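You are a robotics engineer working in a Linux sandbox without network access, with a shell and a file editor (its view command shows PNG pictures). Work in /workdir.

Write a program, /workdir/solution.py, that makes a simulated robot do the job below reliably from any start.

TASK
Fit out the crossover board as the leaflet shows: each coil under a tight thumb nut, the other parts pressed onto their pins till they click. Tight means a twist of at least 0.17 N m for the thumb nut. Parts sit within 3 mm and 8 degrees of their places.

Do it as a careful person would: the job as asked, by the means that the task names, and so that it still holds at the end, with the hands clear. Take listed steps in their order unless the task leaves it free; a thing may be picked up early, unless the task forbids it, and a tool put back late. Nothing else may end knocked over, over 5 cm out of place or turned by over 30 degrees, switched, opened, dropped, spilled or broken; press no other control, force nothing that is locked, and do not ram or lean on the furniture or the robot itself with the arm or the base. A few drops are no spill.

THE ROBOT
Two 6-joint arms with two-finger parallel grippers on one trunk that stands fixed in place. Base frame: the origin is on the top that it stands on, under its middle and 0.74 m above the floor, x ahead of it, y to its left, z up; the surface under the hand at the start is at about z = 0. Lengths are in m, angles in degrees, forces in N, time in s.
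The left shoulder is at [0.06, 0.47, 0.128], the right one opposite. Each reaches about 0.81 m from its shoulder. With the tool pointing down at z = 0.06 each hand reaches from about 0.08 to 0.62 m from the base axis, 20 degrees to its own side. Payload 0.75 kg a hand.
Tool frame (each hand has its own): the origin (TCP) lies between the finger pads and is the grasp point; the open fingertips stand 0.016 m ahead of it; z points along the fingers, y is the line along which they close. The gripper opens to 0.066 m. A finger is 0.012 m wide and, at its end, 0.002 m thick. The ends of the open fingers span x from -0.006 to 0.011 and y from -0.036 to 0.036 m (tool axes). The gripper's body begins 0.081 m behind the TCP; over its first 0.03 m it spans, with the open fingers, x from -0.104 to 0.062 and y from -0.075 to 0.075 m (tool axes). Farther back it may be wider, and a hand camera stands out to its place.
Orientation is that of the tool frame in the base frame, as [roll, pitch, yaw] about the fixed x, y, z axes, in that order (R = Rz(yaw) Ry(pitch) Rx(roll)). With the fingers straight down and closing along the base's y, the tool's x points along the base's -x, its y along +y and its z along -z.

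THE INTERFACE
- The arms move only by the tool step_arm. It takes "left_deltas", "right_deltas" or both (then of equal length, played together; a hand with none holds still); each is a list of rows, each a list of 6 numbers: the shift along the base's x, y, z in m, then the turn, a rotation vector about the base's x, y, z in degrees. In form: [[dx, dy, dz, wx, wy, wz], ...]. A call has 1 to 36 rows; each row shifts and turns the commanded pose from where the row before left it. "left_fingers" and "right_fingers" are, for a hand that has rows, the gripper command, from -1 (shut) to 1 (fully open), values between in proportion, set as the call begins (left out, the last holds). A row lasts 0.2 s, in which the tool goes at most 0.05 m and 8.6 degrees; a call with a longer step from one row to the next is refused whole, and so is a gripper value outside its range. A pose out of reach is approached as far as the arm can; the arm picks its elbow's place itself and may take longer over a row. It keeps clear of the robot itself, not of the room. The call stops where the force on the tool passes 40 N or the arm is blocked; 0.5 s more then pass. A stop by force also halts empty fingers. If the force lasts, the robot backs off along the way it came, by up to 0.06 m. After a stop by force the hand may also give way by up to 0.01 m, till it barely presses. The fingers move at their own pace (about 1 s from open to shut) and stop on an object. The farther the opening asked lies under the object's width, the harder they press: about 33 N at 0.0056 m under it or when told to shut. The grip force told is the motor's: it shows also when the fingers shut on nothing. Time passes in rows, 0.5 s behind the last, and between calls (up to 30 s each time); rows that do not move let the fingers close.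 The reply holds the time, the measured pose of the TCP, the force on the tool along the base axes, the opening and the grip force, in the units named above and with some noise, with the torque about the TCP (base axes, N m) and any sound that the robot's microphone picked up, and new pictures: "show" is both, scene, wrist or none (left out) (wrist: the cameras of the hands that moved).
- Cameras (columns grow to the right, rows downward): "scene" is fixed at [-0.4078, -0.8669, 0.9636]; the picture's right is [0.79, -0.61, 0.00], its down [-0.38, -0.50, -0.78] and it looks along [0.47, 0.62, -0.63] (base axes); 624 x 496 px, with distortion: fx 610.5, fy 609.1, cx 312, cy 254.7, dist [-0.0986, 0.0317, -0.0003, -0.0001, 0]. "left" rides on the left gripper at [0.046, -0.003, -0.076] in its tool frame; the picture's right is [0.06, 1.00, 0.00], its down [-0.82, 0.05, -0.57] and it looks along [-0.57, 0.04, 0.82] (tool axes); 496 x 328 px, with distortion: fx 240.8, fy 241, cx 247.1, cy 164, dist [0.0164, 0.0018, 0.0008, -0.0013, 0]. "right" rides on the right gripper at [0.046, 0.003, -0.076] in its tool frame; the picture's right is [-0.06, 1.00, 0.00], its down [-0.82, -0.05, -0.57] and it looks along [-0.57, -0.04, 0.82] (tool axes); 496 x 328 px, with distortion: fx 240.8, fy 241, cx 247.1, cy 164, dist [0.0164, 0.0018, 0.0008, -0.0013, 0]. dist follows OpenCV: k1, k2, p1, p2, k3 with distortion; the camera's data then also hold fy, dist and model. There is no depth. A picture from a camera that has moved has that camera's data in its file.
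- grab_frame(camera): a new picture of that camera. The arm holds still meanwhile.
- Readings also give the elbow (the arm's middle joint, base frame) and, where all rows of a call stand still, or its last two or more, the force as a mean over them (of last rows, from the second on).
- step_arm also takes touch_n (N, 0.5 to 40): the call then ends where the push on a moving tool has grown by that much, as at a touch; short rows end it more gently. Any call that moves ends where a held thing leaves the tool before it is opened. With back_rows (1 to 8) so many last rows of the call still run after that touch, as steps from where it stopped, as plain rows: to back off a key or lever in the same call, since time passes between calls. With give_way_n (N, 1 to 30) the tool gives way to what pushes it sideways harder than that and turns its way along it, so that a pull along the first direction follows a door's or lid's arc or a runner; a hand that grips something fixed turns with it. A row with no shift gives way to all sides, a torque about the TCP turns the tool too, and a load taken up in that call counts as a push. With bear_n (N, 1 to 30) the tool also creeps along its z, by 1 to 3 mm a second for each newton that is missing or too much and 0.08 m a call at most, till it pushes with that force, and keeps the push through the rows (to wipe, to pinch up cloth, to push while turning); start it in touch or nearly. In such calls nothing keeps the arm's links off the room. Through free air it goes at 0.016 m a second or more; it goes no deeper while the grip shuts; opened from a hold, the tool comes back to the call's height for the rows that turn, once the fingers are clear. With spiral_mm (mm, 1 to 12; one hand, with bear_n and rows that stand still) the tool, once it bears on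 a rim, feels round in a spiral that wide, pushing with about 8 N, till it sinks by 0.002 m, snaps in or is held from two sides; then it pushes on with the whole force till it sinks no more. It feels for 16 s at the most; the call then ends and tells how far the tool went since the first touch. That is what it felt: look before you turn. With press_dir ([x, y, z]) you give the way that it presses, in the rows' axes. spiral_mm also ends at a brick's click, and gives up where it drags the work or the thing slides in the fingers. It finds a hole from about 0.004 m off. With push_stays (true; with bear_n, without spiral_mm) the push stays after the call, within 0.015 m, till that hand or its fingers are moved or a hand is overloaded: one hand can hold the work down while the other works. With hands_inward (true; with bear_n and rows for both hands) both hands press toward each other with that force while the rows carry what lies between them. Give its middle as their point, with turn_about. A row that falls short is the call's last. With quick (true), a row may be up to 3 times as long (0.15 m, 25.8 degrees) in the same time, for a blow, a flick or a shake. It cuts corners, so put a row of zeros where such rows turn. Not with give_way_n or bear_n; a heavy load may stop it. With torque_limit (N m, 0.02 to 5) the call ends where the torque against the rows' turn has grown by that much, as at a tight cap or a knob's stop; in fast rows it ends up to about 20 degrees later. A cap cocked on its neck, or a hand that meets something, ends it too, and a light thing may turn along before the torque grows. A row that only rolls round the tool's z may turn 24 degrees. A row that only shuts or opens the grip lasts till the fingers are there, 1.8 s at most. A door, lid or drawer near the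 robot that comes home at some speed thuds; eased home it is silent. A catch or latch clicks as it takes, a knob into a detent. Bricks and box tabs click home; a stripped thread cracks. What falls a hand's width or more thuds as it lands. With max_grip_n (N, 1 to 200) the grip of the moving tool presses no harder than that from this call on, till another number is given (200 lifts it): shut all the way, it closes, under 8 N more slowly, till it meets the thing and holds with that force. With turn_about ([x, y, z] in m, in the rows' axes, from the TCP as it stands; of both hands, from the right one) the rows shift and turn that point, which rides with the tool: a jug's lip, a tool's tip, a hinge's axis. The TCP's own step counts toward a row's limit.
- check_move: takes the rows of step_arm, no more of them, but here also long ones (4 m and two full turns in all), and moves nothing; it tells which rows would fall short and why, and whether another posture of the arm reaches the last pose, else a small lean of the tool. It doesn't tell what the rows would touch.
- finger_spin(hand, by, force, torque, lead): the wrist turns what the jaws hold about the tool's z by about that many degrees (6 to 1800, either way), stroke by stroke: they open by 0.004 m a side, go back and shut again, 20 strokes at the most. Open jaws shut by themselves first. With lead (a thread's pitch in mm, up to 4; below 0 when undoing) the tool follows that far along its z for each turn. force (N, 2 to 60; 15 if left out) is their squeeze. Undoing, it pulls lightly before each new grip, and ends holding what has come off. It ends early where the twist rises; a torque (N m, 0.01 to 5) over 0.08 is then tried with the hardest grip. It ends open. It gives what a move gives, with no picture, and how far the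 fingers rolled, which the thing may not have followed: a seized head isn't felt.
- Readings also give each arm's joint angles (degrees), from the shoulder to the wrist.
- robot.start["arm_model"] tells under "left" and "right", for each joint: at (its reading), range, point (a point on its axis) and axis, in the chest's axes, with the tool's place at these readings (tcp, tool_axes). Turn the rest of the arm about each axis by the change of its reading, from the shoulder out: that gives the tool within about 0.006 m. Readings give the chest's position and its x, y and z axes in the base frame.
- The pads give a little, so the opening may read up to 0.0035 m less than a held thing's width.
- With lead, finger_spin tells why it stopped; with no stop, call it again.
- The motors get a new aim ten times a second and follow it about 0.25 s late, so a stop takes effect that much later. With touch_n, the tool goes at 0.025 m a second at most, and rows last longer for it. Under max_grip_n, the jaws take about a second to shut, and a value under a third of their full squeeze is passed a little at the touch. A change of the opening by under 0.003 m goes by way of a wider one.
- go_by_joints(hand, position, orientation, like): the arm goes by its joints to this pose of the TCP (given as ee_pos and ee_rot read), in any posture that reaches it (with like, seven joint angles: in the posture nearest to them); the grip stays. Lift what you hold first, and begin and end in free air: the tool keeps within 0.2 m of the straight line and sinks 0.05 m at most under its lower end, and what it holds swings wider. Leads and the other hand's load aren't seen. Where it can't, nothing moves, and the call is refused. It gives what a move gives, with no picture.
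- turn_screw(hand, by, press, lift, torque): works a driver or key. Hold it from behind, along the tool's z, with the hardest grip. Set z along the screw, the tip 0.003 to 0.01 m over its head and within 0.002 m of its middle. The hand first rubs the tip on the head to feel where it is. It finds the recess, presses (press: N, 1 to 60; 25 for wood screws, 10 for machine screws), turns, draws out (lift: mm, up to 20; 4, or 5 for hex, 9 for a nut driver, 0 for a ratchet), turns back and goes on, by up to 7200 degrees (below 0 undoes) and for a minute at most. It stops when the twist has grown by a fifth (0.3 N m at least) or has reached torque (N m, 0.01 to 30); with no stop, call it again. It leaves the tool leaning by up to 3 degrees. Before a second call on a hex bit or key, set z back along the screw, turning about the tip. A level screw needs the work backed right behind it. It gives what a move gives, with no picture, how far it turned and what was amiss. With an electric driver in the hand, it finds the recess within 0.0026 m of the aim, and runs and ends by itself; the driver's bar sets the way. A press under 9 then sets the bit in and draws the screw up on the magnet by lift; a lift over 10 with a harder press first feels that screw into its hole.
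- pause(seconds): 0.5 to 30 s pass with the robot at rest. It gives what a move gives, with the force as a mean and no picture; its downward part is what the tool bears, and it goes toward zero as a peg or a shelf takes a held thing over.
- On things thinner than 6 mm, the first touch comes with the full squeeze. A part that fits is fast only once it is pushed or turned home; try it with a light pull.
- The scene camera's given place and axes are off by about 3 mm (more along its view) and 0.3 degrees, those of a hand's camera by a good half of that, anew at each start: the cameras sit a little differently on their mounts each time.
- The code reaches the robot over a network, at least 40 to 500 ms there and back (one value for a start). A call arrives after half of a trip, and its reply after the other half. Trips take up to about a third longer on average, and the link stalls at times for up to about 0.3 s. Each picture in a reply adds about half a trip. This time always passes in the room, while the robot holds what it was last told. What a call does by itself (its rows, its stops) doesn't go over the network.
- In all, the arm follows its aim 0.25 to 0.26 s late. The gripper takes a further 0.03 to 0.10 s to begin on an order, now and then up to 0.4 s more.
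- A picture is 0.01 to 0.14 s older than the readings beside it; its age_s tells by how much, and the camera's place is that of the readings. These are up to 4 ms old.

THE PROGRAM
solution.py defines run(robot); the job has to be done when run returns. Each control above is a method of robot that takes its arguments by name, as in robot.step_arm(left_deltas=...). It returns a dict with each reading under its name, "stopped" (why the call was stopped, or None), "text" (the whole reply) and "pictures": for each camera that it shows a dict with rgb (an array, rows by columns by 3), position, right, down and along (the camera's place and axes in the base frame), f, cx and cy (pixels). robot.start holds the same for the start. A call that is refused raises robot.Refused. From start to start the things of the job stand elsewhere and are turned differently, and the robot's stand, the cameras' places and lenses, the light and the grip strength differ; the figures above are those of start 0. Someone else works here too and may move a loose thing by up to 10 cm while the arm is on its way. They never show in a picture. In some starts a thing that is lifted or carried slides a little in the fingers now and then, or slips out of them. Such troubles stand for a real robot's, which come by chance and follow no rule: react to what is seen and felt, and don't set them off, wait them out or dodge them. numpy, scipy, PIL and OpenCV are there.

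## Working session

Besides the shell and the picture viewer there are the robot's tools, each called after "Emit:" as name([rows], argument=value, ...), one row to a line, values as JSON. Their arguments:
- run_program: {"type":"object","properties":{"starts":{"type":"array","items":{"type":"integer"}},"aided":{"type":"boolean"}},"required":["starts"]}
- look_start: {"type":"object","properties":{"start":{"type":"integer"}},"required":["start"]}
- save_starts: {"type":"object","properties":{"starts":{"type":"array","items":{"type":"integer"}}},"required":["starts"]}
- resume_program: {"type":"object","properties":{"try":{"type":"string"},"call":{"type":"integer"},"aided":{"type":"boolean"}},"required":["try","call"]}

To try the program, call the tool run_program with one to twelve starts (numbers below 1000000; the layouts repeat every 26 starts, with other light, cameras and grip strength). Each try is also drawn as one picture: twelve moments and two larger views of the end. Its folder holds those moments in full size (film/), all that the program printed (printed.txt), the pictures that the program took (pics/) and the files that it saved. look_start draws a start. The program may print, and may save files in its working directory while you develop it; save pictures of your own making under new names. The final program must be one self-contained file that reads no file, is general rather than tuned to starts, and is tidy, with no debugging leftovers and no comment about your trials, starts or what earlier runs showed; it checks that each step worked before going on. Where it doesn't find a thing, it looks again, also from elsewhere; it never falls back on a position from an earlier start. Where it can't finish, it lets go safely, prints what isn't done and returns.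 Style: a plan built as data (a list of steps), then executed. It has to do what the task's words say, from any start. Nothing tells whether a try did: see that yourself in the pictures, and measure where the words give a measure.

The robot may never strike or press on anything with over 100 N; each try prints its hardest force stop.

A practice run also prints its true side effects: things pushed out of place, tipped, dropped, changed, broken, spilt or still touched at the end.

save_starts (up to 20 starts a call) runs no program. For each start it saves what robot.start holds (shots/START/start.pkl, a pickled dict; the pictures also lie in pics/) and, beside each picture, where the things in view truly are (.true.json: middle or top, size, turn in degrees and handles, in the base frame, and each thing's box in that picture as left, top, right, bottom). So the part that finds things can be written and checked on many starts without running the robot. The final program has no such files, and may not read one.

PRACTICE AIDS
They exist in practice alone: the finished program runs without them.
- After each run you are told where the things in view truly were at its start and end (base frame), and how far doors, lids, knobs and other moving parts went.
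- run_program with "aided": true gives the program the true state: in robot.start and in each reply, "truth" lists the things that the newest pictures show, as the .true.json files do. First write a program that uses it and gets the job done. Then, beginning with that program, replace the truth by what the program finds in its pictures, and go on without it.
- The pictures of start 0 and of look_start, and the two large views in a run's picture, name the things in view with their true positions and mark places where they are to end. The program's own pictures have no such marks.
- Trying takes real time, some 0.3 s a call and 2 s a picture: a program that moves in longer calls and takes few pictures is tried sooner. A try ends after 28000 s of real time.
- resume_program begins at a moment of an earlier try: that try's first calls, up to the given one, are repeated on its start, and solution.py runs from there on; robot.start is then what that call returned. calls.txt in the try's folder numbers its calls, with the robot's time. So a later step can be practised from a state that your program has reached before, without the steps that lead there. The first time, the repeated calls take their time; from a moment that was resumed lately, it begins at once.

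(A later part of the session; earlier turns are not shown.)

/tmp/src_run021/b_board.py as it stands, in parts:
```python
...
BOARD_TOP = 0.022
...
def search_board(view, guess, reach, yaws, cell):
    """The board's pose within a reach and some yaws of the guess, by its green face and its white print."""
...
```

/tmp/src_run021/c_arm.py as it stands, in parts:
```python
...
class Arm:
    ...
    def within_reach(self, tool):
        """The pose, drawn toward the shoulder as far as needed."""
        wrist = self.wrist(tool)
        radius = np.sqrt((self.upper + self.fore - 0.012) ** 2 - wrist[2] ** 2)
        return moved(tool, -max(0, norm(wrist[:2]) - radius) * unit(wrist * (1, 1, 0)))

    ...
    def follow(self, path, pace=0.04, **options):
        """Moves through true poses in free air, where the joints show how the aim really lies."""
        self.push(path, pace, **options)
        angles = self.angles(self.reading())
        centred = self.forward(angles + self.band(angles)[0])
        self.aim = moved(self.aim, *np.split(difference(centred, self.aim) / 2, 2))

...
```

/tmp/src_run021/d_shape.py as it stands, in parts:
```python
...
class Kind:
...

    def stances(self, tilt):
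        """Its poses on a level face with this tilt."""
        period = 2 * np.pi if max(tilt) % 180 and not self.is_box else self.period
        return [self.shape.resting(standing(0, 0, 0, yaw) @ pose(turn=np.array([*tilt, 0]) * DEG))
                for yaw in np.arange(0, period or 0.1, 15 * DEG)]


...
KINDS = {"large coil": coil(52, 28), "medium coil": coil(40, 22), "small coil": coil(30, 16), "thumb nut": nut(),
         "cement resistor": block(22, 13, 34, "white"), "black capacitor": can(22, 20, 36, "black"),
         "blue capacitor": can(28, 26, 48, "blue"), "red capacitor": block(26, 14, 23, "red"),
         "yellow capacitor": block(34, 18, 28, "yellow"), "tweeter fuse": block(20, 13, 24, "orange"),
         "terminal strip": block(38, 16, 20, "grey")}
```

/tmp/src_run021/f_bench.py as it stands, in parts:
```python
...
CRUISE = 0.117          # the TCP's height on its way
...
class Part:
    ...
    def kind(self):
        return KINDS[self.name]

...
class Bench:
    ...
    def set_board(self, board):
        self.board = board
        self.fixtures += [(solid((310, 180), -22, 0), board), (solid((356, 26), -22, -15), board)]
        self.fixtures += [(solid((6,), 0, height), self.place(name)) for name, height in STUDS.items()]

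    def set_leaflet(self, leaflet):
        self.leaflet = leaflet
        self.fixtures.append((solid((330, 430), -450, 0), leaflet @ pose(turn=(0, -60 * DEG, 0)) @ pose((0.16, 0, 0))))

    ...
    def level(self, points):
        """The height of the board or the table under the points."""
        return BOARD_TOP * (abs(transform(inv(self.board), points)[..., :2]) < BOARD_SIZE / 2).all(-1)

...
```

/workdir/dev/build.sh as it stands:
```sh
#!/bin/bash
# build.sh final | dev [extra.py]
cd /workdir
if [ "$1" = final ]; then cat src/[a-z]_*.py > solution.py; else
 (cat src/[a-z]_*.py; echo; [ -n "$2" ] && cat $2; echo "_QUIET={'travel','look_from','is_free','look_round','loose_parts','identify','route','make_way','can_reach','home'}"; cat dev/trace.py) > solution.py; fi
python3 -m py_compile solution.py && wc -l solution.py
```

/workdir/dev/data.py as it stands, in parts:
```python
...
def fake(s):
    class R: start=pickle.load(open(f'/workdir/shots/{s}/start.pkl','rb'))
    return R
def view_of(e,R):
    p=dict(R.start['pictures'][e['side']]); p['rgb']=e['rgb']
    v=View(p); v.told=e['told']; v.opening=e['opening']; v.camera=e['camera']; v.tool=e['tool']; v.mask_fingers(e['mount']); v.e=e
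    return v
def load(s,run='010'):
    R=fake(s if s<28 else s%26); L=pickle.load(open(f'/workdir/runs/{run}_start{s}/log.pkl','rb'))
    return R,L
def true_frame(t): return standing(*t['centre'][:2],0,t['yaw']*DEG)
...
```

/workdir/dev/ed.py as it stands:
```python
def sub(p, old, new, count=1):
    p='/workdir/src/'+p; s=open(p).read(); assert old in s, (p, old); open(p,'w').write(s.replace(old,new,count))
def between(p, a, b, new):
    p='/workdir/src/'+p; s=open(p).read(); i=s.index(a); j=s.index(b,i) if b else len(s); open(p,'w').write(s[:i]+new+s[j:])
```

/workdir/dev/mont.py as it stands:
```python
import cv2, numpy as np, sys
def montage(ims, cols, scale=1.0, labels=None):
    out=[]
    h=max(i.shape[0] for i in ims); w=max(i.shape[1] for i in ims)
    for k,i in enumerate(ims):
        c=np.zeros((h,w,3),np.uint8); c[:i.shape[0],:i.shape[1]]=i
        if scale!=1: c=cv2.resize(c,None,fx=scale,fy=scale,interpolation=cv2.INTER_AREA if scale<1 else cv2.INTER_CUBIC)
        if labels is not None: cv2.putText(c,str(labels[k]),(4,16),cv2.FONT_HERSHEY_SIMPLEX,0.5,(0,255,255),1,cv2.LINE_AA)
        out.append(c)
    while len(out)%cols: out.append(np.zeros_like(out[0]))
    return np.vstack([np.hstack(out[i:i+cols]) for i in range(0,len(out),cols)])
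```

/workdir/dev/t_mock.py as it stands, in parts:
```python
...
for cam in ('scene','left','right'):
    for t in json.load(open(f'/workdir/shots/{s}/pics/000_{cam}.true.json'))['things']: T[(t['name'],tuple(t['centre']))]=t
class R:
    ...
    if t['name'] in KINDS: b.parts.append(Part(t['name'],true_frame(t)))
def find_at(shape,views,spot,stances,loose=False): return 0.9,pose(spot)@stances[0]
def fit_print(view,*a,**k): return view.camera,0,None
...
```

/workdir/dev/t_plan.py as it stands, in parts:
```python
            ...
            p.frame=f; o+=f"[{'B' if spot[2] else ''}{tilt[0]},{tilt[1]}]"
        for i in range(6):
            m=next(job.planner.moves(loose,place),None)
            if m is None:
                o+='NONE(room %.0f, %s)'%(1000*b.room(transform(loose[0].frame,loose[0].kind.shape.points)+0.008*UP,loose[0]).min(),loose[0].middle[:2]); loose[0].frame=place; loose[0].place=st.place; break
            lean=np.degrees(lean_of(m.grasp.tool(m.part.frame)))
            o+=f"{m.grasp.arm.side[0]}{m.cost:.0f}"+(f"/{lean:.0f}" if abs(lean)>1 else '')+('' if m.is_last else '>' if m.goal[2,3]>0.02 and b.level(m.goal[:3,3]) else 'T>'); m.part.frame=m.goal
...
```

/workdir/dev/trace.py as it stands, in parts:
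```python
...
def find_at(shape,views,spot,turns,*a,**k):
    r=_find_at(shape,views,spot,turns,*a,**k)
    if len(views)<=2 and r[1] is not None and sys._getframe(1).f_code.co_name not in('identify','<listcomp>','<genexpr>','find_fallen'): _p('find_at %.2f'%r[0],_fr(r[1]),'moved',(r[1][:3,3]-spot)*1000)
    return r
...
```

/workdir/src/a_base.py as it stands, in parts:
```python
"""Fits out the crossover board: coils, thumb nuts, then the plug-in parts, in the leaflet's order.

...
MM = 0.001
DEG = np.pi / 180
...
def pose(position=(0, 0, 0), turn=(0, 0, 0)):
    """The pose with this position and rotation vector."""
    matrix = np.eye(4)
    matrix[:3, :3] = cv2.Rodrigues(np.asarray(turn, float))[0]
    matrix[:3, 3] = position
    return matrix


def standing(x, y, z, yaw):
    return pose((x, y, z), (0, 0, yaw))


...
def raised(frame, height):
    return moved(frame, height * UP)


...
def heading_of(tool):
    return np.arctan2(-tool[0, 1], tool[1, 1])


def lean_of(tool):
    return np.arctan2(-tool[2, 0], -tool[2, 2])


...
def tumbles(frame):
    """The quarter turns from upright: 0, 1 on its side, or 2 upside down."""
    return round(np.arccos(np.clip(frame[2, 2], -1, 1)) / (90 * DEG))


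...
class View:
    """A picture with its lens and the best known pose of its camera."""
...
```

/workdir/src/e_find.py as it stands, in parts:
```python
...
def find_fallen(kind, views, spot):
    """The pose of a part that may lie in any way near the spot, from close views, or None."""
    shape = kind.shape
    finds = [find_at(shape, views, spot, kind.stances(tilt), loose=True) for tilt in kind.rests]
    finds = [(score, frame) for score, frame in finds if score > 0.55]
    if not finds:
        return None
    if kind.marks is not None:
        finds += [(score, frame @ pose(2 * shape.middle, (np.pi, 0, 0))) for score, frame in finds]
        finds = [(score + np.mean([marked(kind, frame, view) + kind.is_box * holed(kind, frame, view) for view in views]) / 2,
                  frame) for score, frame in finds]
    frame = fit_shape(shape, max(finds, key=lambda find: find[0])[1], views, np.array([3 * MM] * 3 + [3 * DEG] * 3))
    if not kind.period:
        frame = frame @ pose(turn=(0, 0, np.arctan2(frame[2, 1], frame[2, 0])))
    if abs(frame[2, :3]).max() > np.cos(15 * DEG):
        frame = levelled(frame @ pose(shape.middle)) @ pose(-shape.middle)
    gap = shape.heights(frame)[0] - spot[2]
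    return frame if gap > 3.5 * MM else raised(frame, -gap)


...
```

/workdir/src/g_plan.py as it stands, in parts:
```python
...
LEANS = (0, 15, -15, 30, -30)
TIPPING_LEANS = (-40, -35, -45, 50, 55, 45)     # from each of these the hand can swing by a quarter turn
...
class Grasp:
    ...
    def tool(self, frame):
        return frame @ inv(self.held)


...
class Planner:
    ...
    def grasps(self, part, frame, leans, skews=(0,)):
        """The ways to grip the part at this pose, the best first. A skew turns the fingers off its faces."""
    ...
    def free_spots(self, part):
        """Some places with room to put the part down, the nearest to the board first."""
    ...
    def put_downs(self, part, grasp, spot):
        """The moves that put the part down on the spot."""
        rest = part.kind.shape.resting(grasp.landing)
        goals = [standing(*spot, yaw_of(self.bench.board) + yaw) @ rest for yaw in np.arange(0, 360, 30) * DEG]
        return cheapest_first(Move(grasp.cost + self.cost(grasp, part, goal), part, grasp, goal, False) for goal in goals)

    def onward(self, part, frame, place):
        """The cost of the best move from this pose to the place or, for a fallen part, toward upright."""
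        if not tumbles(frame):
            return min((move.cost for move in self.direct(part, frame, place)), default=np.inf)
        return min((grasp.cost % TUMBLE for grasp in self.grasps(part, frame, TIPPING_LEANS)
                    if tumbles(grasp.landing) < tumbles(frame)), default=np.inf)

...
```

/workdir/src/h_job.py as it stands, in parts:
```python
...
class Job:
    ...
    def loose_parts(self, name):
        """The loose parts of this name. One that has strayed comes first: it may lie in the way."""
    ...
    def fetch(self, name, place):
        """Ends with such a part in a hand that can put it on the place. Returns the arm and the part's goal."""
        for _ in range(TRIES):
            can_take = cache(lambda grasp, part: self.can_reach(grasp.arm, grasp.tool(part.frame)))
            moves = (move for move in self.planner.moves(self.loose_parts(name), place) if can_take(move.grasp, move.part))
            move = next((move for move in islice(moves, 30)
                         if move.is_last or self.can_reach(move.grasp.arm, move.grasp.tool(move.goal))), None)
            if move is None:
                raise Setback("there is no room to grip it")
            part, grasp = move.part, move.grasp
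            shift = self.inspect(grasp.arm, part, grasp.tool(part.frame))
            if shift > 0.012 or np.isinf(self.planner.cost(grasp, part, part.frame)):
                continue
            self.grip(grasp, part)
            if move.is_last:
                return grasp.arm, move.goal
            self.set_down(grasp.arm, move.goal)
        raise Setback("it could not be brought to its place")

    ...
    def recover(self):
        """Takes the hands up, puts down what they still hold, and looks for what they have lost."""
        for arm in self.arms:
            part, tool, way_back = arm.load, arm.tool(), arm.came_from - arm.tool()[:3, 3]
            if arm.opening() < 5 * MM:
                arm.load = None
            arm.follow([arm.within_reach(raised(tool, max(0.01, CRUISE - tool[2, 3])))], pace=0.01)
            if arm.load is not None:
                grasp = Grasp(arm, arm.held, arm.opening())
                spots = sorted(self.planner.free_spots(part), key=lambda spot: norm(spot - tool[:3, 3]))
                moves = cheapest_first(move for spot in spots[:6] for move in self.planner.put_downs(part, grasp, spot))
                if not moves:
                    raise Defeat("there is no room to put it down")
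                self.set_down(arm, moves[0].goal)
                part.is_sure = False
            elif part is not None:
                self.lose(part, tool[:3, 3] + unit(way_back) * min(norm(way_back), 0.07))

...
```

```bash
cd /workdir/dev; cat > t_tmp.py <<'E'
from data import *
import json
s=6; R=fake(s); T={}
for cam in ('scene','left','right'):
    for t in json.load(open(f'/workdir/shots/{s}/pics/000_{cam}.true.json'))['things']: T[(t['name'],tuple(t['centre']))]=t
job=Job(R); b=job.bench; scene=View(R.start['pictures']['scene'])
b.set_board(search_board(scene,standing(0.3,0,BOARD_TOP,-90*DEG),0.2,np.arange(-30,31,3)*DEG,3*MM))
for t in T.values():
    if t['name'] in KINDS and t['centre'][1]<0: b.parts.append(Part(t['name'],true_frame(t)))
    if t['name']=='leaflet': y=(t['yaw']+90)*DEG; b.set_leaflet(standing(*t['centre'][:2],0,y)@pose((-0.0965,0,0)))
k=KINDS['thumb nut']; p=Part('thumb nut',pose((0.3,0.35,0))@k.stances((0,180))[0]); b.parts.append(p); pl=job.planner
G=pl.grasps(p,p.frame,LEANS+TIPPING_LEANS); print(len(G))
spots=pl.free_spots(p); print(len(spots))
for g in G[:20]:
    t=g.tool(p.frame); print(g.arm.side,'%.0f'%g.cost,'lean %.0f h %.0f'%(lean_of(t)/DEG,heading_of(t)/DEG),tumbles(g.landing),[len(pl.put_downs(p,g,sp)) for sp in spots[:10]])
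place=raised(b.place('L3'),0.022)
for sp in spots[:10]:
    m=pl.put_downs(p,G[0],sp); print(sp,[ '%.0f'%pl.onward(p,x.goal,place) for x in m[:4]])
E
OMP_NUM_THREADS=1 python3 t_tmp.py
```

```text
109
37
left 55 lean -35 h -23 1 [7, 2, 0, 4, 2, 3, 0, 6, 1, 4]
left 55 lean -35 h -45 1 [7, 2, 0, 4, 2, 3, 0, 6, 1, 4]
left 55 lean -35 h -0 1 [7, 2, 0, 4, 2, 3, 0, 6, 1, 4]
left 55 lean -35 h 23 1 [7, 2, 0, 4, 2, 3, 0, 6, 1, 4]
left 55 lean -35 h 45 1 [7, 2, 0, 4, 2, 3, 0, 6, 1, 4]
left 55 lean -35 h 68 1 [7, 2, 0, 4, 2, 3, 0, 6, 1, 4]
left 55 lean -35 h -135 1 [7, 2, 0, 4, 2, 3, 0, 6, 1, 4]
left 55 lean -35 h 90 1 [7, 2, 0, 4, 2, 3, 0, 6, 1, 4]
left 55 lean -35 h -158 1 [7, 2, 0, 4, 2, 3, 0, 6, 1, 4]
left 55 lean -40 h -23 1 [7, 2, 0, 4, 2, 3, 1, 7, 1, 6]
left 55 lean -40 h -45 1 [7, 2, 0, 4, 2, 3, 1, 7, 1, 6]
left 55 lean -40 h -0 1 [7, 2, 0, 4, 2, 3, 1, 7, 1, 6]
left 55 lean -40 h 23 1 [7, 2, 0, 4, 2, 3, 1, 7, 1, 6]
left 55 lean -40 h 45 1 [7, 2, 0, 4, 2, 3, 1, 7, 1, 6]
left 55 lean -40 h 68 1 [7, 2, 0, 4, 2, 3, 1, 7, 1, 6]
left 55 lean -40 h -135 1 [7, 2, 0, 4, 2, 3, 1, 7, 1, 6]
left 55 lean -40 h 90 1 [7, 2, 0, 4, 2, 3, 1, 7, 1, 6]
left 56 lean -40 h -158 1 [7, 2, 0, 4, 2, 3, 1, 7, 1, 6]
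left 57 lean -35 h 113 1 [7, 2, 0, 4, 2, 3, 0, 6, 1, 4]
left 57 lean -40 h 112 1 [7, 2, 0, 4, 2, 3, 1, 7, 1, 6]
[0.26 0.06 0.02] ['21', '21', '23', '27']
[0.19 0.06 0.  ] ['inf', 'inf']
[ 0.19 -0.02  0.  ] []
[0.19 0.14 0.  ] ['inf', 'inf', '25', 'inf']
[0.13 0.02 0.  ] ['inf', '22']
[0.13 0.1  0.  ] ['inf', 'inf', '21']
[ 0.19 -0.1   0.  ] []
[0.19 0.22 0.  ] ['21', '21', '21', '24']
[ 0.13 -0.06  0.  ] ['inf']
[0.13 0.18 0.  ] ['inf', 'inf', '22', '21']
```

```bash
cd /workdir/dev; python3 - <<'E'
s=open('t_plan.py').read()
s=s.replace("            if m is None:\n","            if m is None:\n                pickle.dump(dict(s=s,board=b.board,leaflet=b.leaflet,parts=[(p.name,p.frame,p.place) for p in b.parts],i=b.parts.index(loose[0]),place=place),open(f'/tmp/none_{s}_{st.place}_{st.name[:3]}.pkl','wb'))\n")
s=s.replace("        for i in range(6):\n","        if os.environ.get('ONLY') and os.environ['ONLY']!=st.name+st.place: loose[0].frame=place; loose[0].place=st.place; continue\n        for i in range(6):\n")
open('t_plan.py','w').write(s)
E
export OMP_NUM_THREADS=1; ONLY="thumb nutL3" python3 t_plan.py fall 6; ONLY="thumb nutL2" python3 t_plan.py fall 2; cat > t_none.py <<'E'
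from data import *
D=pickle.load(open(sys.argv[1],'rb')); job=Job(fake(D['s'])); b=job.bench; b.set_board(D['board']); b.set_leaflet(D['leaflet'])
b.parts=[Part(n,f,place=p) for n,f,p in D['parts']]; p=b.parts[D['i']]; pl=job.planner; place=D['place']; print(p.middle,b.board[:3,3])
G=pl.grasps(p,p.frame,LEANS+TIPPING_LEANS); print(len(G))
spots=pl.free_spots(p); print(len(spots))
for g in G[:18:3]:
    t=g.tool(p.frame); print(g.arm.side,'%.0f'%g.cost,'lean %.0f h %.0f'%(lean_of(t)/DEG,heading_of(t)/DEG),tumbles(g.landing),[len(pl.put_downs(p,g,sp)) for sp in spots[:14]])
for sp in spots[:8] if G else ():
    m=pl.put_downs(p,G[0],sp); print(sp,[ '%.0f'%pl.onward(p,x.goal,place) for x in m[:4]])
E
for f in /tmp/none_*; do echo $f; python3 t_none.py $f; done
```

```text
6 L3:[0,180]NONE(room 103, [0.3  0.35]) 22s
2 L2:[B0,180]NONE(room 11, [0.33 0.14]) 29s
/tmp/none_2_L2_thu.pkl
[0.33 0.14 0.03] [ 0.32 -0.    0.02]
49
36
left 55 lean -35 h 176 1 [4, 0, 0, 2, 1, 2, 1, 6, 1, 3, 0, 5, 0, 4]
left 57 lean 45 h -4 1 [4, 0, 0, 2, 1, 1, 2, 6, 1, 5, 0, 6, 1, 4]
left 59 lean -45 h 86 1 [5, 3, 2, 6, 3, 4, 3, 9, 2, 6, 2, 8, 1, 5]
left 60 lean 45 h -94 1 [4, 0, 0, 2, 1, 1, 2, 6, 1, 5, 0, 6, 1, 4]
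left 61 lean -35 h 153 1 [4, 0, 0, 2, 1, 2, 1, 6, 1, 3, 0, 5, 0, 4]
left 61 lean -40 h -162 1 [4, 0, 0, 2, 1, 2, 1, 7, 1, 4, 0, 6, 1, 5]
[ 0.26 -0.    0.02] ['inf', 'inf', 'inf', 'inf']
[ 0.18 -0.    0.  ] []
[ 0.18 -0.08  0.  ] []
[0.18 0.08 0.  ] ['inf', 'inf']
[ 0.12 -0.04  0.  ] ['inf']
[0.12 0.04 0.  ] ['inf', 'inf']
[ 0.18 -0.16  0.  ] ['inf']
[0.18 0.16 0.  ] ['inf', 'inf', 'inf', 'inf']
/tmp/none_6_L3_thu.pkl
[0.3  0.35 0.01] [0.33 0.06 0.02]
108
36
left 55 lean -35 h -24 1 [4, 2, 0, 3, 3, 0, 6, 4, 1, 0, 4, 0, 1, 4]
left 55 lean -35 h 21 1 [4, 2, 0, 3, 3, 0, 6, 4, 1, 0, 4, 0, 1, 4]
left 55 lean -35 h -136 1 [4, 2, 0, 3, 3, 0, 6, 4, 1, 0, 4, 0, 1, 4]
left 55 lean -40 h -46 1 [4, 1, 0, 4, 3, 1, 7, 6, 3, 0, 7, 1, 1, 5]
left 55 lean -40 h 21 1 [4, 1, 0, 4, 3, 1, 7, 6, 3, 0, 7, 1, 1, 5]
left 55 lean -40 h -136 1 [4, 1, 0, 4, 3, 1, 7, 6, 3, 0, 7, 1, 1, 5]
[0.26 0.06 0.02] ['inf', 'inf', 'inf', 'inf']
[0.19 0.06 0.  ] ['inf', 'inf']
[ 0.19 -0.02  0.  ] []
[0.19 0.14 0.  ] ['inf', 'inf', 'inf']
[0.13 0.1  0.  ] ['inf', 'inf', 'inf']
[ 0.19 -0.1   0.  ] []
[0.19 0.22 0.  ] ['inf', 'inf', 'inf', 'inf']
[0.13 0.18 0.  ] ['inf', 'inf', 'inf', 'inf']
```

```bash
cd /workdir/dev; python3 - <<'E'
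from ed import *
sub('d_shape.py','''    def stances(self, tilt):''','''    def squared(self, frame):
        """The frame or, for a round part, the one of the same look whose y is level."""
        return frame if self.period else frame @ pose(turn=(0, 0, np.arctan2(frame[2, 1], frame[2, 0])))

    def stances(self, tilt):''')
sub('e_find.py','''    if not kind.period:
        frame = frame @ pose(turn=(0, 0, np.arctan2(frame[2, 1], frame[2, 0])))
''','''    frame = kind.squared(frame)
''')
sub('g_plan.py','self.grasps(part, frame, TIPPING_LEANS)','self.grasps(part, part.kind.squared(frame), TIPPING_LEANS)')
E
export OMP_NUM_THREADS=1; rm /tmp/none_*; (timeout 570 python3 t_plan.py fall 6 2 3 > /tmp/p0.txt 2>&1 & timeout 570 python3 t_plan.py fall 7 9 10 > /tmp/p1.txt 2>&1; wait); cat /tmp/p0.txt /tmp/p1.txt
```

```text
6 L1:[0,90]l19/-35>l0 L2:[B0,90]l24/-40>l0 L3:[0,90]l30/50>l0 L1:[0,90]r30/55>l1 L2:[0,90]l32/45>l1 L3:[0,180]l74/-35>l63/-45>r28/50>l1 R1:[0,90]r65>l23/-35>r4 R2:[0,90]r27/-35T>r1 C2:[B0,180]l78/55>l19/-35>l0 C1:[B0,180]r69/-35T>l20/-35>l0 C4:[0,90]r19/-35>l1 C3:[0,90]r18/-35>l1 F1:[0,90]r23/-35>r4 IN:[0,90]r28/-35>l2 OUT:[0,90]r27/-35>l1 206s
2 L1:[B0,90]l58>l19/-35>l0 L2:[0,90]l58>r20/-45>l0 L3:[B0,90]l59>r32/55>r0 L1:[0,180]l73/-35>r49/45>l1 L2:[B0,180]l73/-35>l62/30>r26/55>l1 L3:[B0,180]l119>l73/-35>r42/50>r1 R1:[90,0]r28/-35>r0 R2:[90,0]r31/45>r0 C2:[0,180]r72/-35>r23/-35>l0 C1:[0,180]r71/-35T>r24/-35>l0 C4:[0,90]r20/-35>r0 C3:[B90,0]r24/-40>l0 F1:[B0,90]r21/-35>r0 IN:[0,90]r24/-45>l2 OUT:[0,90]r22/50>r1 140s
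3 L1:[B0,90]l19/-35>l0 L2:[0,90]l20/-45>l0 L3:[B0,90]l70/15>r27/55>r0 L1:[0,180]l82/-40T>l61/-30>r32/-45>l1 L2:[0,180]l73/-35>r65/15>r26/55>l1 L3:[B0,90]l35/45>r1 R1:[0,90]r62>r19/-35>r0 R2:[0,90]r20/-35>r0 C2:[0,180]r106>l71/-35>r22/-35>l0 C1:[0,180]r70/-35T>r24/-35>l0 C4:[90,0]r40/55>r0 C3:[90,0]r69/-15>l22/-35>r0 F1:[B0,90]r69>r20/-35>r0 IN:[90,0]r68/15T>l30/-35>l3 OUT:[B0,90]r24/55>r1 92s
7 L1:[B0,90]l58>r19/-35>l0 L2:[0,90]l30/-35>l0 L3:[0,90]l61>r32/55>r0 L1:[B0,90]l27/55>l1 L2:[B0,90]r59>l28/50>l1 L3:[B0,90]r32/45>r1 R1:[B90,0]r23/-35>r0 R2:[90,0]r23/-35>r1 C2:[B0,180]l70/45>r21/-35>l0 C1:[0,92]r58/-2>r19/-35>l0 C4:[0,90]l22/-35>r1 C3:[0,90]r57>l18/-35>l0 F1:[B0,90]r22/-40>r1 IN:[0,90]l58>l23/50>l2 OUT:[0,90]r22/50>r1 171s
9 L1:[0,90]l19/-35>l0 L2:[0,90]l20/-45>l0 L3:[0,90]l31/55>r0 L1:[0,180]l73/-35>r42/50>l1 L2:[0,90]l58>r31/-45>l1 L3:[0,180]l73/-35>r65/15>r29/50>r1 R1:[B0,90]l23/-35>r1 R2:[0,90]r59>r20/-35>r0 C2:[0,180]r71/-35>r22/-35>l0 C1:[B0,180]r105>l71/-35T>r24/-35>l0 C4:[0,90]r19/-35>r0 C3:[0,90]r33/45>r1 F1:[B0,90]r76>r20/-35>r0 IN:[90,0]l66>l28/50>l3 OUT:[90,0]r27/50>r1 180s
10 L1:[0,90]l19/-35>l0 L2:[0,90]l20/-35>l0 L3:[0,90]l58>r27/55>r0 L1:[0,180]l77/-35>r42/50>l1 L2:[0,90]l26/55>l1 L3:[0,90]l29/55>r1 R1:[B90,0]r23/-35>r0 R2:[B90,0]r67>l23/-35>r0 C2:[0,92]r59>l18/-35>l0 C1:[0,180]r72/-35T>l24/-35>l1 C4:[0,90]r24/45>r1 C3:[B0,90]r60>r18/-35>r0 F1:[B0,90]r75/15>r20/-35>r0 IN:[0,90]r23/50>l2 OUT:[B90,0]r33/55>r1 127s
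```

```bash
cd /workdir/dev; python3 - <<'E'
from ed import *
sub('h_job.py','''            moves = (move for move in self.planner.moves(self.loose_parts(name), place) if can_take(move.grasp, move.part))
''','''            parts = self.loose_parts(name)
            moves = (move for move in self.planner.moves(parts, place) if can_take(move.grasp, move.part))
''')
sub('h_job.py','''            if move is None:
''','''            if move is None:
                parts[0].is_sure = False
''')
sub('h_job.py','''            arm.follow([arm.within_reach(raised(tool, max(0.01, CRUISE - tool[2, 3])))], pace=0.01)
''','''            arm.follow([arm.within_reach(raised(tool, max(0, CRUISE - tool[2, 3])))], pace=0.01)
''')
E
sed -i 's/def find_at(shape,views,spot,stances,loose=False): return 0.9/def find_at(shape,views,spot,stances,loose=False): return 0.9/' t_mock.py; OMP_NUM_THREADS=1 timeout 100 python3 t_mock.py 19 2>&1 | tail -20; cd ..; sed -i "s/not in('identify','<listcomp>','<genexpr>','find_fallen')/not in('identify','<listcomp>','<genexpr>','find_fallen')/" dev/trace.py; dev/build.sh dev
```

```text
slide on the large coil at L1 True 16
slide on the medium coil at L2 True 31
slide on the small coil at L3 True 46
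slide on the thumb nut at L1 True 61
tighten the thumb nut at L1 True 71
slide on the thumb nut at L2 True 87
tighten the thumb nut at L2 True 98
slide on the thumb nut at L3 True 114
tighten the thumb nut at L3 True 124
press on the cement resistor at R1 True 141
press on the cement resistor at R2 True 166
press on the black capacitor at C2 True 194
press on the blue capacitor at C1 True 223
press on the red capacitor at C4 True 239
press on the yellow capacitor at C3 True 254
press on the tweeter fuse at F1 True 269
press on the terminal strip at IN True 298
press on the terminal strip at OUT True 312
withdraw the hands True 315
1675 solution.py
```

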